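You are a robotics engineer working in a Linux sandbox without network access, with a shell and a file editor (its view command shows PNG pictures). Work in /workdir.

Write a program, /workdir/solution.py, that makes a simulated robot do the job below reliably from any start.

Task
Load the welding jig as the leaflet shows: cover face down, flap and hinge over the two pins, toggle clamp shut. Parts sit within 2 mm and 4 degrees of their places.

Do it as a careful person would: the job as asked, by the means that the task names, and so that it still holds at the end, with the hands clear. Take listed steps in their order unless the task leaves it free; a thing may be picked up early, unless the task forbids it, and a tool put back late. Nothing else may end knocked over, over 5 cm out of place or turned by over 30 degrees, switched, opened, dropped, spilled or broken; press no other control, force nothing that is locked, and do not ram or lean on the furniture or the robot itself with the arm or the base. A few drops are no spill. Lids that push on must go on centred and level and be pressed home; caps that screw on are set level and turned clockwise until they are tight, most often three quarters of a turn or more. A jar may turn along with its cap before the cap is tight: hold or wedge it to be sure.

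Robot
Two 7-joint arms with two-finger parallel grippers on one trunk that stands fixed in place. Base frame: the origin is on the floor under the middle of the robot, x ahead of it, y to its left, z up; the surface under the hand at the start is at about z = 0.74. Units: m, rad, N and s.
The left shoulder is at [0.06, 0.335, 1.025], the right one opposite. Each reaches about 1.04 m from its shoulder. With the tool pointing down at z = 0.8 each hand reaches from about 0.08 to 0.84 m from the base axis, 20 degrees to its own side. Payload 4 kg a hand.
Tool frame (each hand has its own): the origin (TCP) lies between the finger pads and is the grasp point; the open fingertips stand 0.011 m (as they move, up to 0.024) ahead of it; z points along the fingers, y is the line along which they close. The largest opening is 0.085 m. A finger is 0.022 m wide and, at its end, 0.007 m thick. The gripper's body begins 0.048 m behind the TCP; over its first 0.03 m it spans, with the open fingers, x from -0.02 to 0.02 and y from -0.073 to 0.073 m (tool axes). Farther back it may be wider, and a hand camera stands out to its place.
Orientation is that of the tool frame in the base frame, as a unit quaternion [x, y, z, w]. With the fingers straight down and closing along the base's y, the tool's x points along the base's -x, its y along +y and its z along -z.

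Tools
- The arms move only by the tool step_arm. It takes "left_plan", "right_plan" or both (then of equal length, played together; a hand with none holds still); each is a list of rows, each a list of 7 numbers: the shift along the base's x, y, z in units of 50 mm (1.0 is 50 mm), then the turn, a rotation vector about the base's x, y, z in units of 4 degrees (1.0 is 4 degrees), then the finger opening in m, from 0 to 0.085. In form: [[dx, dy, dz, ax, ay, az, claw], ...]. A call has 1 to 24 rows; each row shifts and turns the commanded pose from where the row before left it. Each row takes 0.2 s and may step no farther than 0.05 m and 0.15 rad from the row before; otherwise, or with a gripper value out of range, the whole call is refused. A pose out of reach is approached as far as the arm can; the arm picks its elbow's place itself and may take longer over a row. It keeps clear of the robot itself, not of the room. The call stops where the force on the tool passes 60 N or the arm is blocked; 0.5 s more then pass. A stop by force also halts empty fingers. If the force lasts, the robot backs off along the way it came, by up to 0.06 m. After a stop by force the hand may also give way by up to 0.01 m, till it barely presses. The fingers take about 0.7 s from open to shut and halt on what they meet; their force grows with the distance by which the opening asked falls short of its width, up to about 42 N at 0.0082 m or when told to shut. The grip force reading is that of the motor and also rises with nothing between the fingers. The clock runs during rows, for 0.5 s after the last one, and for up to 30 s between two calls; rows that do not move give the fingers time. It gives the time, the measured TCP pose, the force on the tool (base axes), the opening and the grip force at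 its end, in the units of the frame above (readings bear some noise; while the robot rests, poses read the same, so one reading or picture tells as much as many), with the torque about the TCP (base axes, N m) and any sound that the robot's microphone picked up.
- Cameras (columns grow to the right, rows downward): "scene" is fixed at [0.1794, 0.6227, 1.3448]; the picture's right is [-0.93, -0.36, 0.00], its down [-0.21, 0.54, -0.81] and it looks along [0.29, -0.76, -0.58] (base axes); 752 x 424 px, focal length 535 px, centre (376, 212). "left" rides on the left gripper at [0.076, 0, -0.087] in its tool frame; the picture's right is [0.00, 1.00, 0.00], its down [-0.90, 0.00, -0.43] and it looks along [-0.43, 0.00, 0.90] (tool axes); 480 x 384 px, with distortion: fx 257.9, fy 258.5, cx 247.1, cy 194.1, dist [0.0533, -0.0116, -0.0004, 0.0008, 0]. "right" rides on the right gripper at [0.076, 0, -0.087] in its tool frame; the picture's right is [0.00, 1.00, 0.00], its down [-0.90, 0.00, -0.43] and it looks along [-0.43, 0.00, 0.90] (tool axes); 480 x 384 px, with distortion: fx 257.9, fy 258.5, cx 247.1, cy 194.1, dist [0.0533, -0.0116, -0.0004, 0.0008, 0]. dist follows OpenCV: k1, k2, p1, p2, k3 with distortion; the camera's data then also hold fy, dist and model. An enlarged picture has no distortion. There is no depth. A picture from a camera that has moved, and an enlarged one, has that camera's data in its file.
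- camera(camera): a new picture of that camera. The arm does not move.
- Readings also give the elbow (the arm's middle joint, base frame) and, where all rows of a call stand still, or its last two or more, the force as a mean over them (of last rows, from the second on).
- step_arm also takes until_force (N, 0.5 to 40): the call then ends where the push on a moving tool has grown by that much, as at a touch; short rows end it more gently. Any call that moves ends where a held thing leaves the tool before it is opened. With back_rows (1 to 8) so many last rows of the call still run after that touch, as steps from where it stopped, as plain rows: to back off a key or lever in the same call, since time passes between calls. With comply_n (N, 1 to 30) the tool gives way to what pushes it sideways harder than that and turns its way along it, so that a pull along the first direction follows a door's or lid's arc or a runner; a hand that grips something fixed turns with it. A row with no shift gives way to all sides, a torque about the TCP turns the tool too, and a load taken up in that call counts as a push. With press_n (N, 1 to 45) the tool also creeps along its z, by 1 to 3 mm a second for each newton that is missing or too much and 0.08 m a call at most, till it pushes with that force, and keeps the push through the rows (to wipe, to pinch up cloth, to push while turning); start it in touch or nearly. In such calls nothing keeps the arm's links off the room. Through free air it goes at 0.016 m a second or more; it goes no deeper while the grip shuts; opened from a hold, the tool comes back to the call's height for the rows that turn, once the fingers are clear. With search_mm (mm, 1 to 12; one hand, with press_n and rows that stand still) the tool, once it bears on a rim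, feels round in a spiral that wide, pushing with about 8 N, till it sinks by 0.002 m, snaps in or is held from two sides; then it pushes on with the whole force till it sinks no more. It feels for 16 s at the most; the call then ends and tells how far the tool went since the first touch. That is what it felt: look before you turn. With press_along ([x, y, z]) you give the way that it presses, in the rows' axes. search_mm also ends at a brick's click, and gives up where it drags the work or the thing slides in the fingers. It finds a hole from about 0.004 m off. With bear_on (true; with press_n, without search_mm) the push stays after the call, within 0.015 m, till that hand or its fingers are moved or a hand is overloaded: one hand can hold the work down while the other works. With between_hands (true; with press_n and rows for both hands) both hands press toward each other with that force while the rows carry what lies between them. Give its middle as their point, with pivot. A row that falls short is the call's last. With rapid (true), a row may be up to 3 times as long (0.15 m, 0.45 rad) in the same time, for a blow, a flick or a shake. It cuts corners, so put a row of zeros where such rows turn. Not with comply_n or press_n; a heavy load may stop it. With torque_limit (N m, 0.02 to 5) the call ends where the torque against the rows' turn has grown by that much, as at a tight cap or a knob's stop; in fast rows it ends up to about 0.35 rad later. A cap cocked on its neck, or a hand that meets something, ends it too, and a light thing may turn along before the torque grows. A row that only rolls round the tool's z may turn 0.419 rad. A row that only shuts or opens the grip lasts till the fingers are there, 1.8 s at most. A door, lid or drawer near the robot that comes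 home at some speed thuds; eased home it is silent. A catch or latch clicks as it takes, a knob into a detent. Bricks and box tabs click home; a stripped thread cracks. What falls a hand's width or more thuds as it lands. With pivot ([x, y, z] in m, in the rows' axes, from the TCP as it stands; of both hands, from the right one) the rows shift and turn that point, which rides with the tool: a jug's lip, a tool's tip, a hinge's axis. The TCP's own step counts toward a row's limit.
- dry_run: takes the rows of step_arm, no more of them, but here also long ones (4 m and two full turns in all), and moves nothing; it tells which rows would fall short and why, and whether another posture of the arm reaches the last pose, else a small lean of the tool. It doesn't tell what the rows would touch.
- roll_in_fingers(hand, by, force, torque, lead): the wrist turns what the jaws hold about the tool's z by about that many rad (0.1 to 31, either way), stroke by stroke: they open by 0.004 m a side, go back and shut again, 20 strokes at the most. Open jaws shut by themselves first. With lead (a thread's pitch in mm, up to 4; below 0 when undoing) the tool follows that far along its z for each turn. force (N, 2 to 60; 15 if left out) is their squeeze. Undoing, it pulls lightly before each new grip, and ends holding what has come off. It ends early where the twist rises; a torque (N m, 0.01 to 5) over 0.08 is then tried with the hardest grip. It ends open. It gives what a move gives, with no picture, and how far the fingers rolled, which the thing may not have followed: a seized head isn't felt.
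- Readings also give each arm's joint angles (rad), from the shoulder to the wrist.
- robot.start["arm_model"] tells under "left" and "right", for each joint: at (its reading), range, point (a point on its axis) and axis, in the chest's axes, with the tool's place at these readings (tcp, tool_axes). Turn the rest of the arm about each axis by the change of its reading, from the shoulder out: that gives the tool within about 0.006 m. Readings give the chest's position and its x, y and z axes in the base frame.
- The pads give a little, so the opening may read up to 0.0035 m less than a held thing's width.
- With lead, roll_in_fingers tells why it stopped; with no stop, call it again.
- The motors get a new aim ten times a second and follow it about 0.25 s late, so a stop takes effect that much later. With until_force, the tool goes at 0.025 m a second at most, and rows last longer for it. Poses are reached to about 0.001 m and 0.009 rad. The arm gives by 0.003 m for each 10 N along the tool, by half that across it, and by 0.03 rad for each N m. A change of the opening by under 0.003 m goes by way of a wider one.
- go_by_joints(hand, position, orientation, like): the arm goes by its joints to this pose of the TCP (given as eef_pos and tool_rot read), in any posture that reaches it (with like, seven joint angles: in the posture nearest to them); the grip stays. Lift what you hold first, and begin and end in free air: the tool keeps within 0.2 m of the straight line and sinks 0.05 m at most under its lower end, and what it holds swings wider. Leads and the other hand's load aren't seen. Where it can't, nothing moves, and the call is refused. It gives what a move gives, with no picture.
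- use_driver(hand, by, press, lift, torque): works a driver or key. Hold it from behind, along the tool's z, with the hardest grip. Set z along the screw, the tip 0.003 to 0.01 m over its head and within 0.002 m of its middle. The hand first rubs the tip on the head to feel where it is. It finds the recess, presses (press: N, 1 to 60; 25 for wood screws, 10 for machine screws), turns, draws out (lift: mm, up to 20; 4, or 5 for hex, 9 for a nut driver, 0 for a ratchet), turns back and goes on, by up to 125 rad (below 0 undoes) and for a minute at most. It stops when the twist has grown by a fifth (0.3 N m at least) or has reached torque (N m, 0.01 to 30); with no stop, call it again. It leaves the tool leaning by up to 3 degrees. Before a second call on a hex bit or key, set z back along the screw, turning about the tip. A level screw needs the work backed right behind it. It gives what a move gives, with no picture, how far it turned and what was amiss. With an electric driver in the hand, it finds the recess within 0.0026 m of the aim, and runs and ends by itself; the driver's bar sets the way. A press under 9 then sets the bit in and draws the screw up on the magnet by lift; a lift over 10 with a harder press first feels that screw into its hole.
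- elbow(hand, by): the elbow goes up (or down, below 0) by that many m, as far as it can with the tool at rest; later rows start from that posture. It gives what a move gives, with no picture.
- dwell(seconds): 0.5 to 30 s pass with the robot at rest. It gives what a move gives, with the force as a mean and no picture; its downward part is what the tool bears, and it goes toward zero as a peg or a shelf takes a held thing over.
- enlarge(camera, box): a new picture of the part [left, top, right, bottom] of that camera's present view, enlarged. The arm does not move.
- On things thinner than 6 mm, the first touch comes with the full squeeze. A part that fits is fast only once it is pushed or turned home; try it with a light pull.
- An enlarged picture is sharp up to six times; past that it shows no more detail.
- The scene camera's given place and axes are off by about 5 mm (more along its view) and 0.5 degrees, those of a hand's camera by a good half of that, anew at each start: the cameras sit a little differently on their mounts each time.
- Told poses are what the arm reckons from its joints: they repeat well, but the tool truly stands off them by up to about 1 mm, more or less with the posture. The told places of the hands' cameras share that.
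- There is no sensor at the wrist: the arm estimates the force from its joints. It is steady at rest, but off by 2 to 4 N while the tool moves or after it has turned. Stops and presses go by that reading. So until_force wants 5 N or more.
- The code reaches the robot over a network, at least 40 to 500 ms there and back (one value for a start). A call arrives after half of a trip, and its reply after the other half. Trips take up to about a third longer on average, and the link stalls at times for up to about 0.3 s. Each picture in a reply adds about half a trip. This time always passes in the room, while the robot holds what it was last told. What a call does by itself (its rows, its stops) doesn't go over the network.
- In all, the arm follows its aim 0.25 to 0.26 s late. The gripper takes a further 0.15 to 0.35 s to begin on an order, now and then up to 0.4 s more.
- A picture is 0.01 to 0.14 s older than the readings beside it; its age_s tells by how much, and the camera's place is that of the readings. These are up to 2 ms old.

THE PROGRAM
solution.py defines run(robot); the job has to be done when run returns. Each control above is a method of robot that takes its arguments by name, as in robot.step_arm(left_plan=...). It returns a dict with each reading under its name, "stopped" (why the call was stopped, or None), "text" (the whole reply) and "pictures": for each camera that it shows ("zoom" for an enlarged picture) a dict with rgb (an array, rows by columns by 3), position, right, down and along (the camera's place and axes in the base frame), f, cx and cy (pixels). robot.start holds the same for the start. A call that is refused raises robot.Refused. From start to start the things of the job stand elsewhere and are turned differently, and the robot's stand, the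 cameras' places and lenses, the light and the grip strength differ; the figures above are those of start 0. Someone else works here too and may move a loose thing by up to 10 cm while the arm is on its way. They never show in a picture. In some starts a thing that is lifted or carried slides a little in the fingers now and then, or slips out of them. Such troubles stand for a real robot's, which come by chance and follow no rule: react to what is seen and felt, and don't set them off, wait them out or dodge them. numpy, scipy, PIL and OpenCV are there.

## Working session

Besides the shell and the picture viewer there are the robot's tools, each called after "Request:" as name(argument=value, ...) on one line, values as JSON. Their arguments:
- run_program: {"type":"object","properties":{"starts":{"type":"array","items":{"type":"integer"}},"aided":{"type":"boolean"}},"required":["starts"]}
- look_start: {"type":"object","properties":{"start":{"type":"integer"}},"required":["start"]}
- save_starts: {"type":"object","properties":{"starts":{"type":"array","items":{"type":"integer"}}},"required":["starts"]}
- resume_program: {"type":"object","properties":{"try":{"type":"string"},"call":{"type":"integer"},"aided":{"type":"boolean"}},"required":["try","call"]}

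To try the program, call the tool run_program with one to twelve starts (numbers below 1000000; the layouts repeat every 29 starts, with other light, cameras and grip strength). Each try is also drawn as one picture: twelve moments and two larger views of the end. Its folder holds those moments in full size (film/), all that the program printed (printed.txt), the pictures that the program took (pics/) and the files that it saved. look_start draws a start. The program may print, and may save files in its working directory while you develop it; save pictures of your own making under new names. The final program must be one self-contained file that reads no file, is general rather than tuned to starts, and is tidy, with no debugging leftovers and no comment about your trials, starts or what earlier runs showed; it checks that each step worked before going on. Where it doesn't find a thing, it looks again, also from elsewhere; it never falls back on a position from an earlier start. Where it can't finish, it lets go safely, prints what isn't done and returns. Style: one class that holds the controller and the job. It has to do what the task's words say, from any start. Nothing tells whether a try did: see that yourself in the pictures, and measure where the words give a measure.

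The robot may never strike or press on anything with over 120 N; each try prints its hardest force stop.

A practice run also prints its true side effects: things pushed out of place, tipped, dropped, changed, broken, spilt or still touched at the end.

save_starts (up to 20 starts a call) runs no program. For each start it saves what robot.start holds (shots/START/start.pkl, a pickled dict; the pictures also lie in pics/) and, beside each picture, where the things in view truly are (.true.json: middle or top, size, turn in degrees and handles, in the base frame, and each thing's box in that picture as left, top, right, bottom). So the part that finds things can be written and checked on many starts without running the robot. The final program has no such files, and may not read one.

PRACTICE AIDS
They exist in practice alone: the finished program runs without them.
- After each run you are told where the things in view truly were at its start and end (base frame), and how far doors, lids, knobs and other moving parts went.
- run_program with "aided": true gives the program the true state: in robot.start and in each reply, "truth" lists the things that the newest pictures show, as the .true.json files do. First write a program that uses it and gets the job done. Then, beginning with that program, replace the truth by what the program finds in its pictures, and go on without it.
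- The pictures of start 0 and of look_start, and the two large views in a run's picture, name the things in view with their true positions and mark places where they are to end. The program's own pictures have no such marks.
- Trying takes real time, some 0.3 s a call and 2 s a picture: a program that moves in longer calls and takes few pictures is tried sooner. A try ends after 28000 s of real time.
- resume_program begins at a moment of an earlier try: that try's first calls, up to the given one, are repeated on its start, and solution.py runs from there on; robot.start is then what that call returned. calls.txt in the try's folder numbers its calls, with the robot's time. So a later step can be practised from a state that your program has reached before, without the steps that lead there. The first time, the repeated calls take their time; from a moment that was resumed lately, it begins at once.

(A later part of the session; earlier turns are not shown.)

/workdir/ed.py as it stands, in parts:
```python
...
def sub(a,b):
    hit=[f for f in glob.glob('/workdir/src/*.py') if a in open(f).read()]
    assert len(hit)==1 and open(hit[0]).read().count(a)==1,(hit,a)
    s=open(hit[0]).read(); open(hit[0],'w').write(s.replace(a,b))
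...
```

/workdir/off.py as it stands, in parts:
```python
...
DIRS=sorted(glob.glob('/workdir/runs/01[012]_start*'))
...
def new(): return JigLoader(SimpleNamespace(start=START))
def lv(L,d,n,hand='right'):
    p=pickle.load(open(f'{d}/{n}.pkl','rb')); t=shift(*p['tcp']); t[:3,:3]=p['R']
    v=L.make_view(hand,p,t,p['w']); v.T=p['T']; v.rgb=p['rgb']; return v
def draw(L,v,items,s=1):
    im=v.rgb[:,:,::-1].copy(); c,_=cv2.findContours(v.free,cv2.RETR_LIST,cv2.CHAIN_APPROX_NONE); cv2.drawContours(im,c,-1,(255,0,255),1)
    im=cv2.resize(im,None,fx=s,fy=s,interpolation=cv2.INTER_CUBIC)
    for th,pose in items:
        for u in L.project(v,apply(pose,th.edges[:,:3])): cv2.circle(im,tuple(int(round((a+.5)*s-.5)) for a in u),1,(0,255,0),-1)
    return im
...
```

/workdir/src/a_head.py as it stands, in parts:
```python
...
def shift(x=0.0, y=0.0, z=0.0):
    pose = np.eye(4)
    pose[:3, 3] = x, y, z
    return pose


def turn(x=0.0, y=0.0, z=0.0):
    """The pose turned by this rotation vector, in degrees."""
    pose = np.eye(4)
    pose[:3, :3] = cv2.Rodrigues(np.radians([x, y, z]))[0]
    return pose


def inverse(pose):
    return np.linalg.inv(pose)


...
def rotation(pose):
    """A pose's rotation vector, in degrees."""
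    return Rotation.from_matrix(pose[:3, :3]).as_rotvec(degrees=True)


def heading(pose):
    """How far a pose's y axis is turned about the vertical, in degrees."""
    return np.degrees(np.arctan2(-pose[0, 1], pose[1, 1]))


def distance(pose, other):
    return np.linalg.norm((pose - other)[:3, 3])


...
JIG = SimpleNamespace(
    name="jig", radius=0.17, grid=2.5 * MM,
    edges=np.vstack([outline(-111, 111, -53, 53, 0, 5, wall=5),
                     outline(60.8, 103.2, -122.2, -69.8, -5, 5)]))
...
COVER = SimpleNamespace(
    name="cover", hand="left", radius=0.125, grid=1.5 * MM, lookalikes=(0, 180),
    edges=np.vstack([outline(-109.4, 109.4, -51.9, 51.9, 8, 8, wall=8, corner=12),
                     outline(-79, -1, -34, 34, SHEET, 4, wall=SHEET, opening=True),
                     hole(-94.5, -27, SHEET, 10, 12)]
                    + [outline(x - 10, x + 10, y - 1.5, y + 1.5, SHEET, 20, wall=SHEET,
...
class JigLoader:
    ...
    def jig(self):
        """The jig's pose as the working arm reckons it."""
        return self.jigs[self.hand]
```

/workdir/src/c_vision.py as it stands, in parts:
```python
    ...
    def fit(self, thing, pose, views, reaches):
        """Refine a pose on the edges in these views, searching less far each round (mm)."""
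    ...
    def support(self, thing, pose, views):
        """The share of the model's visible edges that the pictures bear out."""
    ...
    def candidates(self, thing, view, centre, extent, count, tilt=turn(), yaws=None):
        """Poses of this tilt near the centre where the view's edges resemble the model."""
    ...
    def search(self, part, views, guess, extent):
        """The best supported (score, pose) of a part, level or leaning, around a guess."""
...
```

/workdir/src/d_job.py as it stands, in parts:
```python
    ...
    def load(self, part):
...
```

```bash
cd /workdir && cat src/b_motion.py
```

```text
    # ---------------------------------------------------------------- moving

    @property
    def tool(self):
        pose = shift(*self.state[self.hand + "_eef_pos"])
        pose[:3, :3] = Rotation.from_quat(self.state[self.hand + "_tool_rot"]).as_matrix()
        return pose

    @property
    def width(self):
        return self.state[self.hand + "_width"]

    def twist(self, pose):
        """How far this tool pose is turned from the middle of the wrist's range, in degrees."""
        return (heading(pose) - SIDE[self.hand] * 145 + 180) % 360 - 180

    def path(self, poses, step):
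        """Row-sized steps through these tool poses, turning the way that the wrist can."""
        def coordinates(pose):
            yaw = self.twist(pose) + SIDE[self.hand] * 145
            return np.r_[pose[:3, 3], yaw, rotation(inverse(tool_pose((0, 0, 0), yaw)) @ pose)]

        path = [poses[0]]
        for start, end in pairwise(map(coordinates, poses)):
            change = end - start
            angle = abs(change[3]) + np.linalg.norm(change[4:])
            count = int(max(np.linalg.norm(change[:3]) / step, angle / 8)) + 1
            path += [tool_pose(point[:3], point[3]) @ turn(*point[4:])
                     for point in np.linspace(start, end, count + 1)[1:]]
        return path

    def rows(self, path):
        return [[*((end - start)[:3, 3] / 0.05).tolist(),
                 *(rotation(end @ inverse(start)) / 4).tolist(), self.claw]
                for start, end in pairwise(path)]

    def move(self, *poses, step=0.04, rest=2, **options):
        """Take the tool through these poses; tells whether nothing stopped it."""
        path = self.path([self.tool, *poses], step)
        rows = self.rows(path + rest * path[-1:])
        for first in range(0, len(rows), 24):
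            plan = {self.hand + "_plan": rows[first:first + 24]}
            self.state = self.robot.step_arm(**plan, **options)
            if self.state["stopped"]:
                return False
        return True

    def travel(self, *poses, **options):
        """A move that has to arrive; the late news of a lost load is no reason to give up."""
        while not self.move(*poses, **options):
            if "left the tool" not in self.state["stopped"]:
                raise RuntimeError(f"the {self.hand} arm was blocked")

    def creep(self, pose, step=0.003, force=8):
        """Move slowly, stopping at a touch."""
        return self.move(pose, step=step, until_force=force)

    def set_claw(self, opening):
        self.claw = opening
        self.travel(rest=5)

    def reaches(self, poses):
        path = self.path([self.tool, *poses], 0.04)
        path = [path[index] for index in np.linspace(0, len(path) - 1, 25).astype(int)]
        reply = self.robot.dry_run(**{self.hand + "_plan": self.rows(path)})
        return not reply.get(self.hand + " hand would fall short")

    def raised(self, pose, height=TRAVEL_HEIGHT):
        """This pose, lifted to at least that height over the bed."""
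        return shift(z=max(self.jig[2, 3] + height - pose[2, 3], 0)) @ pose

    @staticmethod
    def waiting_pose(hand):
        return tool_pose((0.38, 0.42 * SIDE[hand], TABLE_Z + 0.31), 90 * SIDE[hand])

    def unwind_arms(self):
        """Bring both hands to the side, in a posture that leaves the wrists room to turn."""
        for hand in SIDE:
            pose = self.waiting_pose(hand)
            self.state = self.robot.go_by_joints(
                hand=hand, position=pose[:3, 3].tolist(),
                orientation=Rotation.from_matrix(pose[:3, :3]).as_quat().tolist(),
                like=[-0.5, 0.4, -0.7, 1.6, 0.3, 1.3, 1.4])

    def withdraw(self):
        pose = self.waiting_pose(self.hand)
        self.claw = WIDE_OPEN
        self.travel(shift(z=pose[2, 3] - self.tool[2, 3]) @ self.tool, pose)

    def use(self, hand):
        """Change to this hand; at its first turn it takes its own measure of the jig."""
        if hand != self.hand:
            self.withdraw()
            jig, self.hand = self.jig, hand
            if hand not in self.jigs:
                self.measure_jig(jig)

    def clearance(self, poses, width, load=()):
        """How near the hand and its load (points in the tool's frame) come to an obstacle."""
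        tip, half = fingertip(width), width / 2
        # Boxes in the tool's frame: x from and to, half the extent in y, z from and to.
        boxes = np.array([(-0.011, 0.011, half + 0.008, tip - 0.02, tip),
                          (-0.014, 0.014, half + 0.02, tip - 0.04, tip - 0.02),
                          (-0.02, 0.02, half + 0.033, tip - 0.058, tip - 0.04),
                          (-0.02, 0.02, 0.6 * half + 0.048, tip - 0.075, tip - 0.058),
                          (-0.02, 0.02, 0.25 * half + 0.063, -0.095, tip - 0.075),
                          (-0.037, 0.037, 0.043, -0.15, -0.075),
                          (-0.06, 0.06, 0.06, -0.3, -0.15),
                          (0.03, 0.1, 0.025, -0.13, -0.07)])
        low = np.c_[boxes[:, 0], -boxes[:, 2], boxes[:, 3]]
        high = boxes[:, [1, 2, 4]]
        centres = np.array([apply(inverse(pose) @ self.jig, OBSTACLES[:, :3])
                            for pose in self.path(poses, 0.012)])[:, :, None]
        gaps = np.concatenate([centres - np.clip(centres, low, high),
                               centres - np.reshape(load, (-1, 3))], axis=2)
        return (np.linalg.norm(gaps, axis=3) - OBSTACLES[:, 3:]).min()

    def route(self, load, end):
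        """The shortest way to carry a load low around the clamp, or else the way over it."""
        start = self.tool
        need = min(0.016, *(self.clearance([pose], self.width, load) for pose in (start, end)))
        spots = [apply(self.jig, (x, y, 0))
                 for x in (-0.15, -0.11, 0.03, 0.06) for y in (-0.21, -0.1, -0.02, 0.04)]
        routes = [[start, *(shift(*(spot - pose[:3, 3])[:2]) @ pose
                            for spot, pose in zip(stops, [start] * early + [end] * count)), end]
                  for count in range(3) for stops in permutations(spots, count)
                  for early in range(count + 1)]
        routes.sort(key=lambda route: sum(distance(a, b) for a, b in pairwise(route)))
        for route in routes:
            if self.clearance(route, self.width, load) > need - MM:
                return route[1:]
        return [self.raised(start), self.raised(end), end]
```

```bash
cd /workdir && cat src/c_vision.py
```

```text
    # ---------------------------------------------------------------- pictures

    def picture(self, target, radius):
        """A view from the working hand, enlarged to a ball around the target."""
        lens = self.robot.start["pictures"][self.hand]
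        size = np.array(lens["rgb"].shape[1::-1])
        local = apply(inverse(self.tool @ CAMERA), target)
        half = size / 2 * np.clip(2 * lens["f"] * radius / local[2] / size[1], 0.2, 1)
        centre = local[:2] / local[2] * lens["f"] + (lens["cx"], lens["cy"])
        centre = np.clip(centre, half, size - half)
        box = np.rint([*(centre - half), *(centre + half)]).astype(int).tolist()
        reply = self.robot.enlarge(camera=self.hand, box=box)
        return self.make_view(self.hand, reply["pictures"]["zoom"], self.tool, self.width)

    def look_at(self, target, radius, yaw, tilt, z):
        """Aim the camera at the target with the TCP at height z, and take a view."""
        pose = tool_pose((0, 0, z), yaw * SIDE[self.hand], tilt)
        camera = pose @ CAMERA
        aim = apply(camera, (0, 0, (target[2] - camera[2, 3]) / camera[2, 2]))
        self.claw = WIDE_OPEN
        self.travel(shift(*target - aim) @ pose)
        return self.picture(target, radius)

    def make_view(self, hand, picture, tool, width):
        """Prepare an undistorted picture for fitting, with the fingers masked out."""
        camera = shift(*picture["position"])
        axes = np.c_[picture["right"], picture["down"], picture["along"]]
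        camera[:3, :3] = Rotation.from_matrix(axes).as_matrix()
        image = cv2.GaussianBlur(picture["rgb"].astype(np.float32), (0, 0), 0.8)
        grain = np.percentile(np.linalg.norm(np.diff(image, axis=1), axis=2), 40)
        view = SimpleNamespace(
            hand=hand, camera=camera, tool=tool, image=image, grain=max(grain, 0.4),
            f=picture["f"], centre=np.array([picture["cx"], picture["cy"]]) - 0.5,
            free=np.ones(image.shape[:2], np.uint8))
        tip, half = fingertip(width), width / 2
        sections = [(0.012, half - 0.001, half + 0.009, tip + 0.001),
                    (0.012, half - 0.001, half + 0.015, tip - 0.018),
                    (0.012, half - 0.001, half + 0.017, tip - 0.042),
                    (0.014, half - 0.004, half + 0.033, tip - 0.046),
                    (0.020, 0.0, 0.075, -0.060)]
        for side, (near, far) in product((-1, 1), zip(sections, sections[1:])):
            corners = [(sign * x, side * y, z) for x, *ys, z in (near, far)
                       for y in ys for sign in (-1, 1)]
            pixels = self.project(view, apply(tool, corners))
            cv2.fillConvexPoly(view.free, cv2.convexHull(pixels.astype(np.int32)), 0)
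        cv2.rectangle(view.free, (0, 0), view.free.shape[::-1], 0, 6)
        return view

    @staticmethod
    def colours_of(view):
        """The same view with the greys taken out, which leaves the jig's bed and label."""
        image = view.image - view.image.mean(axis=2, keepdims=True)
        return SimpleNamespace(**{**vars(view), "image": image})

    def camera_pose(self, view):
        return view.camera @ self.mount[view.hand]

    def project(self, view, points):
        camera = self.camera_pose(view)
        local = (points - camera[:3, 3]) @ camera[:3, :3]
        return local[..., :2] / np.maximum(local[..., 2:], 0.005) * view.f + view.centre

    @staticmethod
    def sample(image, pixels, interpolation=cv2.INTER_LINEAR):
        return cv2.remap(image, pixels.astype(np.float32), None, interpolation)

    # ---------------------------------------------------------------- edge fitting

    def match_edges(self, thing, pose, view, reach):
        """For each visible sample of the model, the best picture edge within reach of it."""
        camera = self.camera_pose(view)
        points = apply(pose, thing.edges[:, :3])
        tangents = thing.edges[:, 3:6] @ pose[:3, :3].T
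        up = pose[:3, 2]
        # Where a wall shows, the edge seen may lie anywhere between its top and its foot.
        shows = np.sum(np.cross(tangents, up) * (camera[:3, 3] - points), axis=1) > 0
        half_wall = shows * thing.edges[:, 6] / 2
        points = points - half_wall[:, None] * up
        pixels = self.project(view, points)
        seen = self.sample(view.free, pixels[None], cv2.INTER_NEAREST)[0] > 0
        if not seen.any():
            return None
        points, tangents, pixels = points[seen], tangents[seen], pixels[seen]

        normals = unit(np.cross(tangents, points - camera[:3, 3]))
        along = unit(self.project(view, points + 1e-4 * tangents) - pixels)
        across = np.c_[along[:, 1], -along[:, 0]]
        scale = np.sum((self.project(view, points + 1e-4 * normals) - pixels) * across, 1) / 1e-4
        pixel = 1 / np.abs(scale)
        span = np.maximum(reach / pixel, 2.0)
        steps = np.arange(-np.ceil(span.max()) - 2, np.ceil(span.max()) + 3)
        strip = pixels[:, None] + steps[:, None] * across[:, None]
        profile = sum(self.sample(view.image, strip + side * along[:, None])
                      for side in (-1.5, 0, 1.5)) / 3
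        slope = np.linalg.norm(np.diff(profile, axis=1), axis=2) / view.grain
        before, here, after = slope[:, :-2], slope[:, 1:-1], slope[:, 2:]
        places = steps[1:-2] + 0.5 + 0.5 * (after - before) / np.maximum(
            2 * here - before - after, 1e-6)
        peaks = (here >= before) & (here > after) & (here > 1.5)
        peaks &= self.sample(view.free, strip[:, 1:-2], cv2.INTER_NEAREST) > 0
        merit = peaks * here / (here + 6) * np.maximum(1 - (places / span[:, None]) ** 2, 0)
        # The parts are plain, so an edge beyond another, seen from the material, counts for less.
        inner = np.maximum.accumulate((here * (merit > 0))[:, :0:-1], axis=1)[:, ::-1]
        merit[:, :-1] /= 1 + np.minimum(inner / np.maximum(here[:, :-1], 1), 1)
        best = np.arange(len(points)), merit.argmax(axis=1)
        return SimpleNamespace(
            index=np.flatnonzero(seen), points=points, normals=normals, pixel=pixel,
            offset=places[best] / scale, slack=half_wall[seen] * np.abs(normals @ up),
            strength=(merit[best] > 0) * np.clip(here[best] / 2 - 0.5, 0, 1))

    @staticmethod
    def edge_weights(match, offset, reach):
        variance = (0.3 * match.pixel) ** 2 + match.slack ** 2 + (reach / 8) ** 2
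        return match.strength / variance / (1 + offset ** 2 / (6 * variance)) ** 2

    @staticmethod
    def jacobian(match, frame):
        """How the samples move along their normals as this frame shifts and turns."""
        normals = match.normals @ frame[:3, :3]
        return np.c_[normals, np.cross(apply(inverse(frame), match.points), normals)]

    @staticmethod
    def stepped(pose, step):
        return pose @ shift(*step[:3]) @ turn(*np.degrees(step[3:]))

    def fit(self, thing, pose, views, reaches):
        """Refine a pose on the edges in these views, searching less far each round (mm)."""
        for reach in np.array(reaches) * MM:
            matches = [self.match_edges(thing, pose, view, reach) for view in views]
            pairs = [(match, self.jacobian(match, pose)) for match in matches if match]
            step = np.zeros(6)
            for _ in range(4):
                normal = np.diag([1, 1, 1] + [thing.radius ** 2] * 3) * 4 / reach ** 2
                right = np.zeros(6)
                for match, rows in pairs:
                    weights = self.edge_weights(match, match.offset - rows @ step, reach)
                    normal += rows.T * weights @ rows
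                    right += rows.T * weights @ match.offset
                step = np.linalg.solve(normal, right)
            pose = self.stepped(pose, step)
        return pose

    def support(self, thing, pose, views):
        """The share of the model's visible edges that the pictures bear out."""
        found = seen = 0
        for view in views:
            match = self.match_edges(thing, pose, view, 1.5 * MM)
            if match:
                error = np.maximum(np.abs(match.offset) - match.slack, 0)
                found += match.strength @ np.exp(-(error / (0.3 * MM + 0.5 * match.pixel)) ** 2)
                seen += len(error)
        return found / max(seen, 0.5 * len(thing.edges))

    def calibrate(self, views):
        """Fit where the jig stands and how the camera sits on the hand to views of the jig."""
        sightings = []
        for view in map(self.colours_of, views):
            guesses = self.candidates(JIG, view, self.jig[:3, 3], 0.03, 1, [heading(self.jig)])
            pose = self.fit(JIG, guesses[0], [view], (14, 10, 6, 4, 2, 1, 1))
            match = self.match_edges(JIG, pose, view, MM)
            if match:
                to_camera = inverse(self.camera_pose(view))
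                # The samples of one view share the arm's error, so they count for fewer.
                weights = np.sqrt(self.edge_weights(match, match.offset, MM) / 10)
                sightings.append((
                    inverse(view.camera), apply(inverse(pose), match.points),
                    unit(apply(to_camera, match.points + match.offset[:, None] * match.normals)),
                    weights[:, None] * match.normals @ to_camera[:3, :3].T))

        def poses(values):
            return (shift(*values[:3] * 3 * MM) @ turn(*values[3:6] * 0.3),
                    self.jig @ shift(*values[6:8]) @ turn(z=values[8] * 100))

        def errors(values):
            mount, jig = poses(values)
            result = [values]
            for to_hand, samples, rays, normals in sightings:
                points = apply(inverse(mount) @ to_hand @ jig, samples)
                miss = points - rays * np.linalg.norm(points, axis=1, keepdims=True)
                result.append(np.sum(miss * normals, axis=1))
            return np.concatenate(result)

        solution = least_squares(errors, np.zeros(9), loss="soft_l1", x_scale="jac")
        self.mount[self.hand], self.jigs[self.hand] = poses(solution.x)

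    # ---------------------------------------------------------------- searching

    def candidates(self, thing, view, centre, extent, count, tilt=turn(), yaws=None):
        """Poses of this tilt near the centre where the view's edges resemble the model."""
        size = fft.next_fast_len(int(2 * (extent + thing.radius) / thing.grid))
        fine = ((np.arange(2 * size) - 0.5) / 2 - size // 2) * thing.grid
        ray = centre - view.camera[:3, 3]
        axes = tilt[:3, :2].T - np.outer(tilt[2, :2], ray / ray[2])
        pixels = self.project(view, centre + np.dstack(np.meshgrid(fine, fine)) @ axes)
        image = cv2.GaussianBlur(self.sample(view.image, pixels), (0, 0), 1.0)
        free = cv2.erode(self.sample(view.free, pixels, cv2.INTER_NEAREST), np.ones((5, 5)))
        dx, dy = (cv2.Sobel(image, -1, *order) / 8 for order in ((1, 0), (0, 1)))
        # Edge directions are kept as doubled angles, so that clutter cancels out.
        field = np.sum((dx + 1j * dy) ** 2, axis=2)
        power = np.abs(field)
        field *= free / (cv2.dilate(power, np.ones((5, 5))) + (1.5 * view.grain) ** 2)
        spectrum = fft.fft2(field.reshape(size, 2, size, 2).mean(axis=(1, 3)).astype(np.complex64))
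        wave = 2 * np.pi ** 2 * (fft.fftfreq(size)[None] ** 2 + fft.fftfreq(size)[:, None] ** 2)
        spectrum *= np.exp(-0.8 ** 2 * wave) - np.exp(-3.0 ** 2 * wave)

        best, best_yaw = np.full((size, size), -np.inf, np.float32), np.zeros((size, size))
        for yaw in yaws or np.arange(0, 360, np.degrees(2.5 * thing.grid / thing.radius)):
            spin = np.exp(1j * np.radians(yaw))
            cells = (thing.edges[:, 0] + 1j * thing.edges[:, 1]) * spin / thing.grid
            template = np.zeros((size, size), np.complex64)
            np.add.at(template, (np.rint(cells.imag).astype(int), np.rint(cells.real).astype(int)),
                      -((thing.edges[:, 3] + 1j * thing.edges[:, 4]) * spin) ** 2)
            score = fft.ifft2(spectrum * fft.fft2(template).conj()).real
            best_yaw[score > best] = yaw
            best = np.maximum(best, score)
        poses = []
        for _ in range(count):
            row, column = np.unravel_index(best.argmax(), best.shape)
            place = centre + (np.array([column, row]) - size // 2) * thing.grid @ axes
            poses.append(shift(*place) @ tilt @ turn(z=best_yaw[row, column]))
            cv2.circle(best, (int(column), int(row)), int(0.25 * thing.radius / thing.grid), -1e9, -1)
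        return poses

    def best_fit(self, thing, guesses, views):
        """The best (score, pose) from these guesses, of which the first may be nearly right."""
        rough = sorted((self.fit(thing, guess, views, (7, 4, 2)) for guess in guesses),
                       key=lambda pose: -self.support(thing, pose, views))
        fine = [self.fit(thing, pose, views, (4, 2.5, 1.5, 1, 0.7)) for pose in rough[:3]]
        fine.append(self.fit(thing, guesses[0], views, (1.5, 1.5, 1, 0.7)))
        # Each view is judged after a slight fit of its own, which takes out the arm's error.
        scores = [np.mean([self.support(thing, self.fit(thing, pose, [view], (1.5, 1)), [view])
                           for view in views]) for pose in fine]
        best = np.argmax(np.add(scores, [self.support(thing, pose, views) for pose in fine]))
        return scores[best], fine[best]

    def search(self, part, views, guess, extent):
        """The best supported (score, pose) of a part, level or leaning, around a guess."""
        leaning = [turn(20 * np.cos(way), 20 * np.sin(way)) for way in np.arange(8) * np.pi / 4]
        pose = guess
        for tilts in [turn()], leaning:
            guesses = [self.fit(part, found, [view], (5, 3)) for view, tilt in product(views, tilts)
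                       for found in self.candidates(part, view, guess[:3, 3], extent, 3, tilt)]
            for others in guesses, []:
                turned = [each @ turn(z=yaw) for each in [pose] + others for yaw in part.lookalikes]
                score, pose = self.best_fit(part, turned, views)
            if score > 0.75:
                break
        return score, pose

    def tint(self, view, points, weights):
        """A weighted sum of the shares of red, green and blue at points of the jig's frame."""
        colours = self.sample(view.image, self.project(view, apply(self.jig, points)))
        return colours @ weights / (colours.sum(axis=-1) + 20)
```

```bash
cd /workdir && cat src/d_job.py
```

```text
    # ---------------------------------------------------------------- finding things

    def find_jig(self):
        """Find and measure the jig, and note where the parts seem to lie around it."""
        for x, y in (0.48, 0), (0.45, -0.2), (0.45, 0.15), (0.62, -0.1), (0.33, -0.1):
            centre = np.array([x, y, TABLE_Z + BED_HEIGHT])
            view = self.colours_of(self.look_at(centre, 1, 180, 10, TABLE_Z + 0.31))
            score, pose = self.best_fit(JIG, self.candidates(JIG, view, centre, 0.3, 3), [view])
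            if score > 0.6:
                break
        else:
            raise RuntimeError("the jig was not found")
        views = self.measure_jig(shift(*pose[:2, 3], centre[2]) @ turn(z=heading(pose)))
        for part in PARTS:
            _, pose = self.search(part, views, apply(self.jig, (0, 0, -0.006)), 0.3)
            self.last_seen[part.name] = pose[:3, 3]

    def measure_jig(self, rough):
        """Measure the jig by sight and its height by touch; gives the views from high up."""
        self.jigs[self.hand] = rough
        views = []
        for height, yaw in (0.27, 180), (0.27, 90), (0.27, 10), (0.15, 10), (0.15, 90), (0.15, 180):
            self.travel(rough @ tool_pose((-0.02, 0.025 * SIDE[self.hand], height),
                                          yaw * SIDE[self.hand]))
            views.append(self.picture(rough[:3, 3], 1))
        self.calibrate(views)
        self.jig[2, 3] = self.feel_bed(views[:3])
        self.calibrate(views)
        if self.support(JIG, self.jig, map(self.colours_of, views)) < LIKELY:
            raise RuntimeError("the views of the jig do not agree")
        return views[:3]

    def feel_bed(self, views):
        """Touch the barest patch of the bed lightly and give its height."""
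        spots = np.array([(0.04, 0.025, 0), (0.08, -0.02, 0), (-0.085, 0.025, 0)])
        patch = np.array(list(product(*2 * [np.linspace(-0.02, 0.02, 5)], [0])))
        copper = [self.tint(view, spots[:, None] + patch, (1, 0, -1)) for view in views]
        touch = self.jig @ tips_at(spots[np.min(copper, axis=(0, 2)).argmax()], 180)
        self.claw = 0.0
        self.travel(self.raised(touch), shift(z=0.025) @ touch)
        for depth in np.arange(3, 14, 2) * MM:
            self.creep(shift(z=-depth) @ touch, force=12)
            if self.tool[2, 3] > touch[2, 3] - depth + 2 * MM:
                break
        height = self.tool[2, 3] - fingertip(0)
        self.travel(self.raised(touch))
        return height

    def hand_for(self, part, place):
        """The part's usual hand, unless the place is far over on the other side."""
        other = "left" if part.hand == "right" else "right"
        return other if (place[1] - self.jig[1, 3]) * SIDE[other] > 0.1 else part.hand

    def two_views(self, target, radius):
        z = self.jig[2, 3] + max(TRAVEL_HEIGHT, 1.2 * radius)
        angles = [(90, 20), (170, -5)]
        if self.twist(self.tool) * SIDE[self.hand] > -15:
            angles.reverse()
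        return [self.look_at(target, radius, yaw, tilt, z) for yaw, tilt in angles]

    def inspect(self, part, place, extent):
        """Look for a part within extent of a place near the jig; gives (score, pose)."""
        self.use(self.hand_for(part, place))
        local = np.clip(apply(inverse(self.jig), place), (-0.2, -0.35, -0.012), (0.12, 0.35, 0.006))
        place = apply(self.jig, local)
        return self.search(part, self.two_views(place, part.radius + extent), place, extent)

    def locate(self, part):
        """The part's pose, sought where it was last seen and then all around the jig."""
        last = self.last_seen[part.name]
        stations = [apply(self.jig, (x, y, -0.006))
                    for x in (-0.1, 0.06) for y in (-0.3, -0.17, 0, 0.17, 0.3)]
        stations.sort(key=lambda place: (self.hand_for(part, place) != part.hand,
                                         np.linalg.norm(place - last)))
        for place, extent in [(last, 0.025)] + [(place, 0.13) for place in [last] + stations]:
            score, pose = self.inspect(part, place, extent)
            if score > LIKELY and max(extent, distance(pose, shift(*place))) > 0.03:
                score, pose = self.inspect(part, pose[:3, 3], 0.025)
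            if score > CERTAIN:
                self.last_seen[part.name] = pose[:3, 3]
                return pose
        raise RuntimeError(f"the {part.name} was not found")

    @staticmethod
    def sits_at(pose, seat, offset=1.6 * MM, angle=2.5):
        error = inverse(seat) @ pose
        return (np.linalg.norm(error[:2, 3]) < offset and abs(error[2, 3]) < 2 * MM
                and np.linalg.norm(rotation(error)) < angle)

    def clamp_angle(self, views):
        """The clamp arm's angle, from where its red handle shows."""
        angles = np.arange(-10, CLAMP_OPEN + 10)
        points = [[on_lever(angle + HANDLE, out, above) for out in np.linspace(0.04, 0.086, 9)
                   for above in (-0.006, 0, 0.006)] for angle in angles]
        redness = [self.tint(view, points, (1, -2, 1)) for view in views]
        return angles[np.mean(redness, axis=(0, 2)).argmax()]

    # ---------------------------------------------------------------- handling parts

    def way_in(self, pose):
        """Down from the travel height, the last stretch along the fingers."""
        back = pose @ shift(z=-0.1)
        return [self.raised(back), back, pose]

    def choose_grasp(self, part, pose, seats):
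        """The grasp and the seat that leave the hand the most room, among those in reach."""
        options = []
        for grasp, seat in product(part.grasps, seats + LAY_BY * (part is not COVER)):
            take, put = pose @ grasp.pose, self.jig @ seat @ grasp.pose
            room = [self.clearance(self.way_in(take) + [shift(z=0.04) @ take], grasp.opening),
                    self.clearance(self.way_in(put), grasp.opening)]
            if min(room) > 0 and (take @ CAMERA)[2, 3] > self.jig[2, 3] + 0.05:
                cost = ((lean(take) + lean(put)) / 10 + abs(self.twist(take)) / 90
                        - np.minimum(room, 0.02).sum() / MM
                        + 30 * sum(grasp is missed for missed in self.missed)
                        + 40 * all(seat is not wanted for wanted in seats))
                options.append((cost, grasp, seat, self.way_in(take) + [put]))
        for _, grasp, seat, poses in sorted(options, key=lambda option: option[0]):
            if self.reaches(poses):
                return grasp, self.jig @ seat
        raise RuntimeError(f"the {part.name} lies where the hand cannot take it")

    def holding(self):
        if self.grasp is None or self.claw > self.grasp.width:
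            return False
        return self.width > 0.4 * self.grasp.width and abs(self.width - self.grasp.width) < 0.004

    def pick(self, part, pose):
        """Close the fingers on the part, if it still lies at that pose."""
        take = pose @ self.grasp.pose
        self.claw = self.grasp.opening
        self.travel(*self.way_in(take)[:2])
        self.creep(take @ shift(z=-0.03), step=0.005, force=12)
        view = self.picture(pose[:3, 3], part.radius + 0.015)
        score, seen = self.best_fit(part, [pose], [view])
        if score < 0.6 or distance(seen, pose) > 0.005:
            return False
        self.creep(take)
        if distance(self.tool, take) < self.grasp.leeway:
            self.grip = inverse(self.tool) @ pose
            self.set_claw(max(self.grasp.width - 0.015, 0.0))
        self.missed.append(self.grasp)
        return self.holding()

    def sense_grip(self, part):
        """See how the part sits in the fingers now; tells whether it is still held."""
        held = self.tool @ self.grip
        self.last_seen[part.name] = held[:3, 3]
        if not self.holding():
            return False
        view = self.picture(held[:3, 3], part.radius + 0.01)
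        score, pose = self.best_fit(part, [held], [view])
        if score < 0.85:
            pads = self.tool @ shift(z=fingertip(self.width) - 0.004)
            slips = product((0, -0.006, 0.006), (0, 0.003), range(-14, 15, 7), range(0, 10, 2))
            guesses = [pads @ shift(x, 0, z) @ turn(y=tilt) @ turn(x=sag * self.grip[0, 0])
                       @ inverse(pads) @ held for x, z, tilt, sag in slips]
            score, pose = self.best_fit(part, guesses, [view])
        if score < CERTAIN:
            return False
        self.grip = inverse(self.tool) @ pose
        return True

    def over(self, seat, height):
        """The tool pose that holds the part this high over the seat."""
        return shift(z=height) @ seat @ inverse(self.grip)

    def can_seat(self, part, seat):
        """Whether the part is still held in a way that lets the hand put it into this seat."""
        return (self.sense_grip(part) and lean(self.over(seat, 0)) < 45
                and self.clearance([self.over(seat, 0)], self.width) > -2 * MM)

    def carry(self, part, seat):
        """Lift the part a little and take it over its seat."""
        lowest = apply(self.tool @ self.grip, part.edges[:, :3])[:, 2].min()
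        level = self.jig[2, 3] + CARRY_HEIGHT
        self.move(shift(z=max(level - lowest, 0.015)) @ self.tool, step=0.01)
        if not self.sense_grip(part):
            return False
        self.missed = []
        route = self.route(apply(self.grip, part.edges[::2, :3]), self.over(seat, level - seat[2, 3]))
        arrived = self.move(*route, step=0.015)
        return self.can_seat(part, seat) and arrived

    def lower(self, part, seat):
        """Line the held part up just over the pins and stops, and lower it into its seat."""
        height = self.jig[2, 3] + 0.014 - seat[2, 3]
        for x, y in (0, 0), (0, 0), (0, 1), (0, -1), (1, 0), (-1, 0):
            aim = seat @ shift(x * MM, y * MM)
            for _ in range(4):
                self.move(self.over(aim, height), step=0.005)
                if not self.can_seat(part, seat):
                    return False
                if self.sits_at(self.tool @ self.grip, shift(z=height) @ aim, 0.4 * MM, 1):
                    break
            self.creep(self.over(aim, -0.5 * MM), step=0.002)
            if not self.sense_grip(part) or self.sits_at(self.tool @ self.grip, seat):
                return True
            self.move(shift(z=height) @ self.tool, step=0.005)
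        return False

    def set_down(self):
        """Lower whatever is still between the fingers until it rests on something."""
        if self.holding():
            drop = self.tool[2, 3] - fingertip(self.width) - self.jig[2, 3] + BED_HEIGHT
            self.creep(shift(z=-drop) @ self.tool)

    def let_go(self):
        """Open the fingers and back straight out."""
        self.set_claw(self.grasp.opening)
        self.grasp = None
        top, back, _ = self.way_in(self.tool)
        self.travel(self.tool @ shift(z=-0.02), step=0.007, rest=0)
        self.travel(back, top, rest=0)

    def transfer(self, part, pose, seats):
        """One try at moving a part to one of these seats."""
        self.grasp, seat = self.choose_grasp(part, pose, seats)
        if not (self.pick(part, pose) and self.carry(part, seat) and self.lower(part, seat)):
            self.set_down()
        self.let_go()

    # ---------------------------------------------------------------- the job

    def clear_bed(self):
        """Lay the flap aside if it lies where the cover has to go."""
        for _ in range(TRIES):
            pose = self.locate(FLAP)
            points = apply(inverse(self.jig) @ pose, FLAP.edges[:, :3])
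            if not np.all(np.abs(points[:, :2]) < (0.113, 0.055), axis=1).any():
                return
            self.transfer(FLAP, pose, LAY_BY)
        raise RuntimeError("the flap could not be cleared off the bed")

    def load(self, part):
        for _ in range(TRIES):
            pose = self.locate(part)
            if any(self.sits_at(pose, self.jig @ seat) for seat in part.seats):
                self.done.append(part.name)
                return
            self.transfer(part, pose, part.seats)
        raise RuntimeError(f"the {part.name} could not be seated")

    def check_jig(self):
        """Look the whole jig over and note afresh what is done."""
        self.use("right")
        views = self.two_views(apply(self.jig, (-0.02, -0.02, 0.01)), 0.11)
        self.done = []
        for part in PARTS:
            seat = self.jig @ part.seats[0]
            score, pose = self.best_fit(part, [seat], views)
            if score > LIKELY and self.sits_at(pose, seat, 2 * MM, 4):
                self.done.append(part.name)
        if self.clamp_angle(views) < 5:
            self.done.append("clamp")

    def push_clamp(self):
        """Sweep the handle over with the shut fingertips until the toggle snaps home."""
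        arc = [self.jig @ tips_at(on_lever(angle + HANDLE, 0.072, 0.008) - (0, 0.011, 0), -90)
               for angle in np.linspace(CLAMP_OPEN, 0, 20)]
        behind = self.jig @ shift(y=-0.015) @ inverse(self.jig) @ arc[0]
        self.claw = 0.0
        self.travel(self.raised(behind, 0.18))
        self.creep(behind, step=0.005, force=12)
        self.move(*arc, until_force=35)
        self.travel(self.raised(self.tool), step=0.02)

    def work(self):
        self.unwind_arms()
        self.find_jig()
        self.clear_bed()
        for _ in range(5):
            missing = [part for part in PARTS if part.name not in self.done]
            for part in missing:
                self.load(part)
            if not missing:
                self.push_clamp()
            self.check_jig()
            if "clamp" in self.done:
                break

    def run(self):
        try:
            self.work()
        except (RuntimeError, self.robot.Refused) as trouble:
            print("Stopped:", trouble)
            if self.grasp:
                self.set_down()
                self.let_go()
        self.withdraw()
        missing = [name for name in ("cover", "flap", "hinge", "clamp") if name not in self.done]
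        print("Not done: " + ", ".join(missing) if missing else "The jig is loaded and clamped.")


def run(robot):
    JigLoader(robot).run()
```

```bash
cd /workdir && cat dev.py ed.py lg.sh sv.py off.py t10.py; ls runs | tail -20
```

```text
# ---- development logging
import pickle as _pk, time as _tm, traceback as _tb
np.set_printoptions(precision=1, suppress=True, linewidth=200)
_LOG = []
def _f(L, v):
    if isinstance(v, np.ndarray) and v.shape == (4, 4):
        J = L.jigs.get(L.hand)
        if v[2, 3] > 0.5 and J is not None: v = inverse(J) @ v; tag = 'J'
        else: tag = ''
        if v[2, 2] < 0: v = v @ turn(y=180); tag += 'v'
        return f"{tag}<{v[:3,3]*1000} h{heading(v):.1f} {rotation(turn(z=-heading(v)) @ v)[:2]}>"
    if isinstance(v, np.ndarray): return str(v * 1000) if v.size < 5 else 'arr'
    if isinstance(v, SimpleNamespace): return _f(L, v.pose) if hasattr(v, 'pose') else getattr(v, 'name', None) or f"v{getattr(v, 'n', '?')}"
    if isinstance(v, (list, tuple)): return '(' + ', '.join(_f(L, x) for x in v) + ')' if len(v) < 7 else f'[{len(v)}]'
    if isinstance(v, (float, np.floating)): return f'{v:.4g}'
    return str(v)
def _wrap(name, args=True, pre=False):
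    fn = getattr(JigLoader, name)
    def w(L, *a, **k):
        if pre: _LOG.append(f"{L.state['time']:.0f} == {name} {' '.join(_f(L, x) for x in a[:2])}")
        r = fn(L, *a, **k)
        s = f"{L.state['time']:.0f} {name} {' '.join(_f(L, x) for x in (a[-2:] if name == 'move' else a if args else a[:1]))} -> "
        if name == 'make_view':
            r.n = L.nv = getattr(L, 'nv', 0) + 1
            _pk.dump((a, L.mount, L.jigs), open(f'view{r.n:03d}.pkl', 'wb')); _LOG.append(f'   view {r.n}'); return r
        s += _f(L, r)
        if name == 'move':
            if a: s += f" err {(L.tool - a[-1])[:3,3]*1000} {rotation(L.tool @ inverse(a[-1]))}"
            s += f" F{L.state[L.hand + '_wrist_force']} w{L.width} {L.state.get('heard') or ''} {'STOP ' + L.state['stopped'][11:75].replace(' (right hand)','').replace(' (left hand)','') if L.state['stopped'] else ''} {'UNREACH' if 'out of reach' in L.state['text'] else ''}"
            s = '    ' + s
        if name == 'sense_grip': s += f' {_f(L, inverse(L.grip))} w{L.width}'
        if name == 'calibrate': s += f" jig {L.jig[:3,3]*1000} {heading(L.jig):.2f} mount {L.mount[L.hand][:3,3]*1000} {rotation(L.mount[L.hand])}"
        if not pre: _LOG.append(s)
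        return r
    setattr(JigLoader, name, w)
for _n in 'move make_view calibrate feel_bed inspect choose_grasp pick route clamp_angle'.split(): _wrap(_n)
for _n in 'best_fit sense_grip reaches'.split(): _wrap(_n, False)
for _n in 'locate transfer lower check_jig push_clamp set_down'.split(): _wrap(_n, pre=True)
def run(robot):
    L = JigLoader(robot); t0 = _tm.process_time()
    try: L.run()
    except Exception: print(_tb.format_exc()[-600:])
    finally:
        open('log.txt', 'w').write('\n'.join(_LOG) + '\n')
        c = lambda k: sum(k in l for l in _LOG)
        print(f"t{L.state['time']:.0f} cpu{_tm.process_time()-t0:.0f} transfers {[c('== transfer '+p.name) for p in PARTS]} inspects {c(' inspect ')} stops {c('STOP')} lost {c('left the tool')} unreach {c('UNREACH')}")
import glob
def sub(a,b):
    hit=[f for f in glob.glob('/workdir/src/*.py') if a in open(f).read()]
    assert len(hit)==1 and open(hit[0]).read().count(a)==1,(hit,a)
    s=open(hit[0]).read(); open(hit[0],'w').write(s.replace(a,b))
def method(name,text):
    import re
    for f in glob.glob('/workdir/src/*.py'):
        s=open(f).read(); i=s.find(f'    def {name}(')
        if i>=0:
            m=re.compile(r'\n\n(    def |    @|    # ---|\ndef )').search(s,i); j=m.start()+2 if m else len(s)
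            open(f,'w').write(s[:i]+(text.strip('\n')+'\n\n' if text else '')+s[j:]); return
    raise KeyError(name)
#!/bin/sh
# lg.sh START FROM TO [pattern-to-drop]
d=$(ls -d /workdir/runs/*_start$1 | tail -1)
awk -v a=$2 -v b=$3 '$1=="view"{v=$2;next} $1>=a&&$1<=b{print (v?"["v"] ":"") $0; v=""}' $d/log.txt | grep -Ev "${4:-reaches|is_seated}" | sed -E 's/ +/ /g; s/\[ /[/g; s/ \]/]/g; s/-> True //' | cut -c1-${W:-190}
from off import *
d=rd(sys.argv[1]); ims=[]
for n in sys.argv[2:]:
    L,v=rv(d,n); im=cv2.resize(draw(L,v,[]),(480,384)); cv2.putText(im,n,(8,20),0,0.6,(0,255,255),1); ims.append(im)
c=min(3,len(ims)) if len(ims)!=4 else 2
while len(ims)%c: ims.append(0*ims[0])
cv2.imwrite('v/a.png',np.vstack([np.hstack(ims[i:i+c]) for i in range(0,len(ims),c)]))
import os
os.environ['OMP_NUM_THREADS']=os.environ['OPENBLAS_NUM_THREADS']='1'
import glob,pickle,time,sys
exec(''.join(open(f).read() for f in sorted(glob.glob('/workdir/src/*.py'))))
cv2.setNumThreads(1)
np.set_printoptions(precision=2,suppress=True,linewidth=170)
from multiprocessing import Pool
DIRS=sorted(glob.glob('/workdir/runs/01[012]_start*'))
START=pickle.load(open('/workdir/shots/0/start.pkl','rb'))
def new(): return JigLoader(SimpleNamespace(start=START))
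def lv(L,d,n,hand='right'):
    p=pickle.load(open(f'{d}/{n}.pkl','rb')); t=shift(*p['tcp']); t[:3,:3]=p['R']
    v=L.make_view(hand,p,t,p['w']); v.T=p['T']; v.rgb=p['rgb']; return v
def draw(L,v,items,s=1):
    im=v.rgb[:,:,::-1].copy(); c,_=cv2.findContours(v.free,cv2.RETR_LIST,cv2.CHAIN_APPROX_NONE); cv2.drawContours(im,c,-1,(255,0,255),1)
    im=cv2.resize(im,None,fx=s,fy=s,interpolation=cv2.INTER_CUBIC)
    for th,pose in items:
        for u in L.project(v,apply(pose,th.edges[:,:3])): cv2.circle(im,tuple(int(round((a+.5)*s-.5)) for a in u),1,(0,255,0),-1)
    return im
def rv(d,n):
    L=new(); a,L.mount,L.jigs=pickle.load(open(f'{d}/view{int(n):03d}.pkl','rb')); L.hand=a[0]
    v=L.make_view(*a); v.rgb=a[1]['rgb']; return L,v
def rd(s): return sorted(glob.glob(f'/workdir/runs/*_start{s}'))[-1] if '_' not in str(s) else '/workdir/runs/'+s
from off import *
def one(d):
    L=new(); jig,L.mount=pickle.load(open(d+'/cal.pk','rb')); L.jigs={'right':jig}; out=[d[-7:]]; P=pickle.load(open(d+'/parts.pk','rb'))
    F=[lv(L,d,'C%d'%i) for i in range(3)]
    for th,h in ((FLAP,'right'),(HINGE,'right'),(COVER,'left')):
        V=[lv(L,d,th.name+str(i),h) for i in range(2)]; T=P[th.name]
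        for W,g,e in ((V,shift(T[0,3]+.01,T[1,3]-.01,0.75),0.025),(F,jig@shift(-0.06,0,-0.006),0.26)):
            t0=time.time(); s,p=L.search(th,W,g,e); a=np.linalg.norm(rotation(inverse(T)@p))
            if th is HINGE: a=min(a,180-a)
            bad=distance(p,T)>0.004 or a>5
            out.append(f"{th.name[0]} {s:.2f}{'!!' if bad else '  '}{time.time()-t0:3.0f}s")
    return ' | '.join(out)
for r in Pool(2).imap(one,DIRS): print(r)
d=rd(2)
for ns in ((43,44),(52,),(57,),(61,),(37,)):
    V=[rv(d,n)[1] for n in ns]; L=rv(d,ns[0])[0]
    for g in (L.jig@FLAP.seats[0],L.jig@FLAP.seats[0]@shift(0.003,0.002,0.002)):
        s,p=L.best_fit(FLAP,[g],V); e=inverse(L.jig)@p; print(ns,round(s,2),e[:3,3]*1000,rotation(e))
d=rd(6); V=[rv(d,n)[1] for n in (28,29)]; L=rv(d,28)[0]; print(L.search(FLAP,V,shift(.422,-.188,.7536),0.025)[0])
012_start13
012_start14
012_start15
012_start16
012_start17
012_start18
012_start20
012_start21
012_start23
012_start24
012_start26
012_start27
013_start4
014_start4
015_start0
015_start1
015_start2
015_start3
015_start5
015_start6
```

View /workdir/start0/pics/000_scene.png

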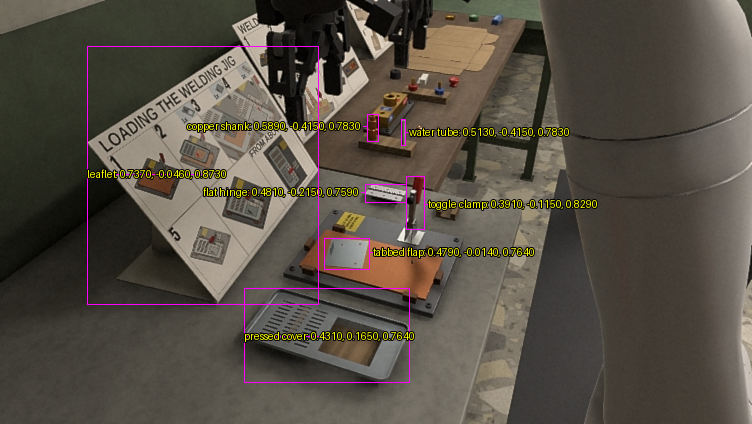

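```bash
cd /workdir && cat > t11.py <<'E'
from off import *
def one(d):
    L=new(); jig,L.mount=pickle.load(open(d+'/cal.pk','rb')); L.jigs={'right':jig}; out=[d[-7:]]; P=pickle.load(open(d+'/parts.pk','rb'))
    th=COVER
    V=[lv(L,d,th.name+str(i),'left') for i in range(2)]; T=P[th.name]
    for z in (0.75,0.742,0.762):
        t0=time.time(); s,p=L.search(th,V,shift(T[0,3]+.01,T[1,3]-.01,z)@turn(z=20),0.025); a=np.linalg.norm(rotation(inverse(T)@p))
        bad=distance(p,T)>0.002 or a>3
        out.append(f"{s:.2f}{'!!' if bad else '  '}{time.time()-t0:3.0f}s")
    out.append(f"{(inverse(jig)@p)[:3,3]*1000} {rotation(inverse(jig)@p)}")
    return ' | '.join(out)
for r in Pool(2).imap(one,DIRS): print(r)
E
python - <<'E'
from ed import *
sub('''guesses = self.candidates(JIG, view, self.jig[:3, 3], 0.03, 1, [heading(self.jig)])''','''guesses = self.candidates(JIG, view, self.jig[:3, 3], 0.03, 1, yaws=[heading(self.jig)])''')
E
time python t11.py
```

```text
start22 | 0.87    1s | 0.48!!  4s | 0.87    0s | [  0.83 175.05   2.69] [0.72 0.09 0.06]
start25 | 0.86    1s | 0.50!!  4s | 0.86    1s | [ -0.79 175.25   6.22] [-0.4  -0.51 -0.39]
start30 | 0.87    0s | 0.77!!  0s | 0.87    0s | [  0.18 175.49   4.86] [-0.02 -0.39 -0.15]
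_start0 | 0.72!!  4s | 0.52!!  4s | 0.72!!  4s | [ -0.72 174.88   2.94] [1.25 0.05 0.05]
start10 | 0.89    0s | 0.53!!  4s | 0.89    0s | [  0.28 174.56   1.82] [ 0.98 -0.02 -0.03]
start11 | 0.90    1s | 0.46!!  6s | 0.90    1s | [ -1.38 174.75   2.31] [ 0.85 -0.2  -0.05]
start12 | 0.60!!  4s | 0.48!!  4s | 0.73!!  5s | [ -0.51 175.37   2.68] [ 1.11 -0.04 -0.01]
_start2 | 0.89    1s | 0.51!!  4s | 0.89    0s | [  0.77 175.11   4.05] [ 0.13 -0.17 -0.08]
_start3 | 0.90    0s | 0.48!!  4s | 0.90    0s | [ -1.19 175.64   4.17] [ 0.21 -0.52 -0.17]
_start4 | 0.89    0s | 0.56!!  4s | 0.89    1s | [ -1.39 175.69   2.63] [0.85 0.07 0.02]
_start5 | 0.89    1s | 0.51!!  5s | 0.89    0s | [ -1.45 175.21   1.65] [ 0.73 -0.03  0.11]
_start6 | 0.75!!  4s | 0.65!!  4s | 0.89    1s | [ -0.17 175.62   5.89] [-0.65 -0.69 -0.34]
_start7 | 0.87    1s | 0.54!!  5s | 0.87    0s | [  1.65 175.15   4.05] [ 0.21 -0.42 -0.15]
_start8 | 0.89    1s | 0.47!!  4s | 0.89    1s | [  1.87 174.66   3.91] [ 0.12 -0.82 -0.25]
_start9 | 0.88    0s | 0.48!!  4s | 0.88    1s | [  0.8  175.68   4.72] [-0.02 -0.9  -0.28]
start13 | 0.89    1s | 0.53!!  3s | 0.89    0s | [ -0.42 175.37   4.17] [-0.19 -1.01 -0.26]
start14 | 0.88    1s | 0.46!!  4s | 0.88    0s | [ -0.05 174.9    1.56] [ 0.77 -0.22 -0.04]
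start15 | 0.90    0s | 0.49!!  3s | 0.90    0s | [ -0.85 175.75   4.56] [ 0.42 -0.35 -0.22]
start16 | 0.90    0s | 0.52!!  3s | 0.90    0s | [ -0.32 174.63   3.17] [ 0.9  -0.21 -0.01]
start17 | 0.90    0s | 0.51!!  4s | 0.90    0s | [ -0.   175.55   4.72] [ 0.   -0.65 -0.33]
start18 | 0.88    0s | 0.67!!  4s | 0.88    1s | [  0.1  175.38   3.47] [0.58 0.16 0.01]
start20 | 0.90    0s | 0.50!!  3s | 0.90    0s | [ -1.32 175.24   3.88] [ 0.66  0.37 -0.02]
start21 | 0.80    0s | 0.49!!  3s | 0.75    0s | [ -1.34 175.31   2.94] [ 0.32 -0.29 -0.18]
start23 | 0.77    0s | 0.52!!  3s | 0.77    0s | [ -0.01 175.09   1.56] [ 0.55  0.05 -0.08]
start24 | 0.90    0s | 0.45!!  4s | 0.90    1s | [ -0.46 175.29   3.19] [ 0.48 -0.17 -0.11]
start26 | 0.90    1s | 0.47!!  4s | 0.89    1s | [ -1.17 175.21   1.22] [1.17 0.1  0.05]
start27 | 0.90    1s | 0.51!!  4s | 0.90    0s | [ -0.49 175.03   3.85] [ 0.34 -0.36 -0.13]
real	1m15.789s
user	2m23.248s
sys	0m4.059s
```

```bash
cd /workdir && cat > t12.py <<'E'
from off import *
ims=[]
for d in [x for x in DIRS if x.endswith('start0') or x.endswith('start12')]:
    L=new(); jig,L.mount=pickle.load(open(d+'/cal.pk','rb')); L.jigs={'right':jig}; P=pickle.load(open(d+'/parts.pk','rb'))
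    V=[lv(L,d,'cover'+str(i),'left') for i in range(2)]; T=P['cover']
    s,p=L.search(COVER,V,T,0.025); print(s,(inverse(jig)@T)[:3,3]*1000,(inverse(jig)@p)[:3,3]*1000,[L.support(COVER,L.fit(COVER,p,[v],(1.5,1)),[v]) for v in V],[L.search(COVER,[v],T,0.025)[0] for v in V],[v.grain for v in V], L.mount['left'][:3,3]*1000, rotation(L.mount['left']))
    ims.append(np.hstack([draw(L,v,[(COVER,p)]) for v in V]))
cv2.imwrite('v/a.png',np.vstack(ims))
E
python t12.py
```

```text
0.7222733130868667 [  2.15 174.85   3.07] [  2.19 174.86   3.07] [np.float64(0.9322957007817931), np.float64(0.5122509253919403)] [np.float64(0.9321210421468531), np.float64(0.8317480072505068)] [np.float32(0.6980649), np.float32(0.7348065)] [-0.09  0.09  0.65] [ 0.28 -0.17 -0.09]
0.7329121728227352 [  1.93 175.35   2.72] [ -0.51 175.37   2.67] [np.float64(0.6147489467950371), np.float64(0.8510753988504333)] [np.float64(0.9463574136307515), np.float64(0.8457364894219105)] [np.float32(0.5687055), np.float32(0.58164155)] [-0.2  -1.44 -1.03] [ 0.05 -0.05 -0.13]
```

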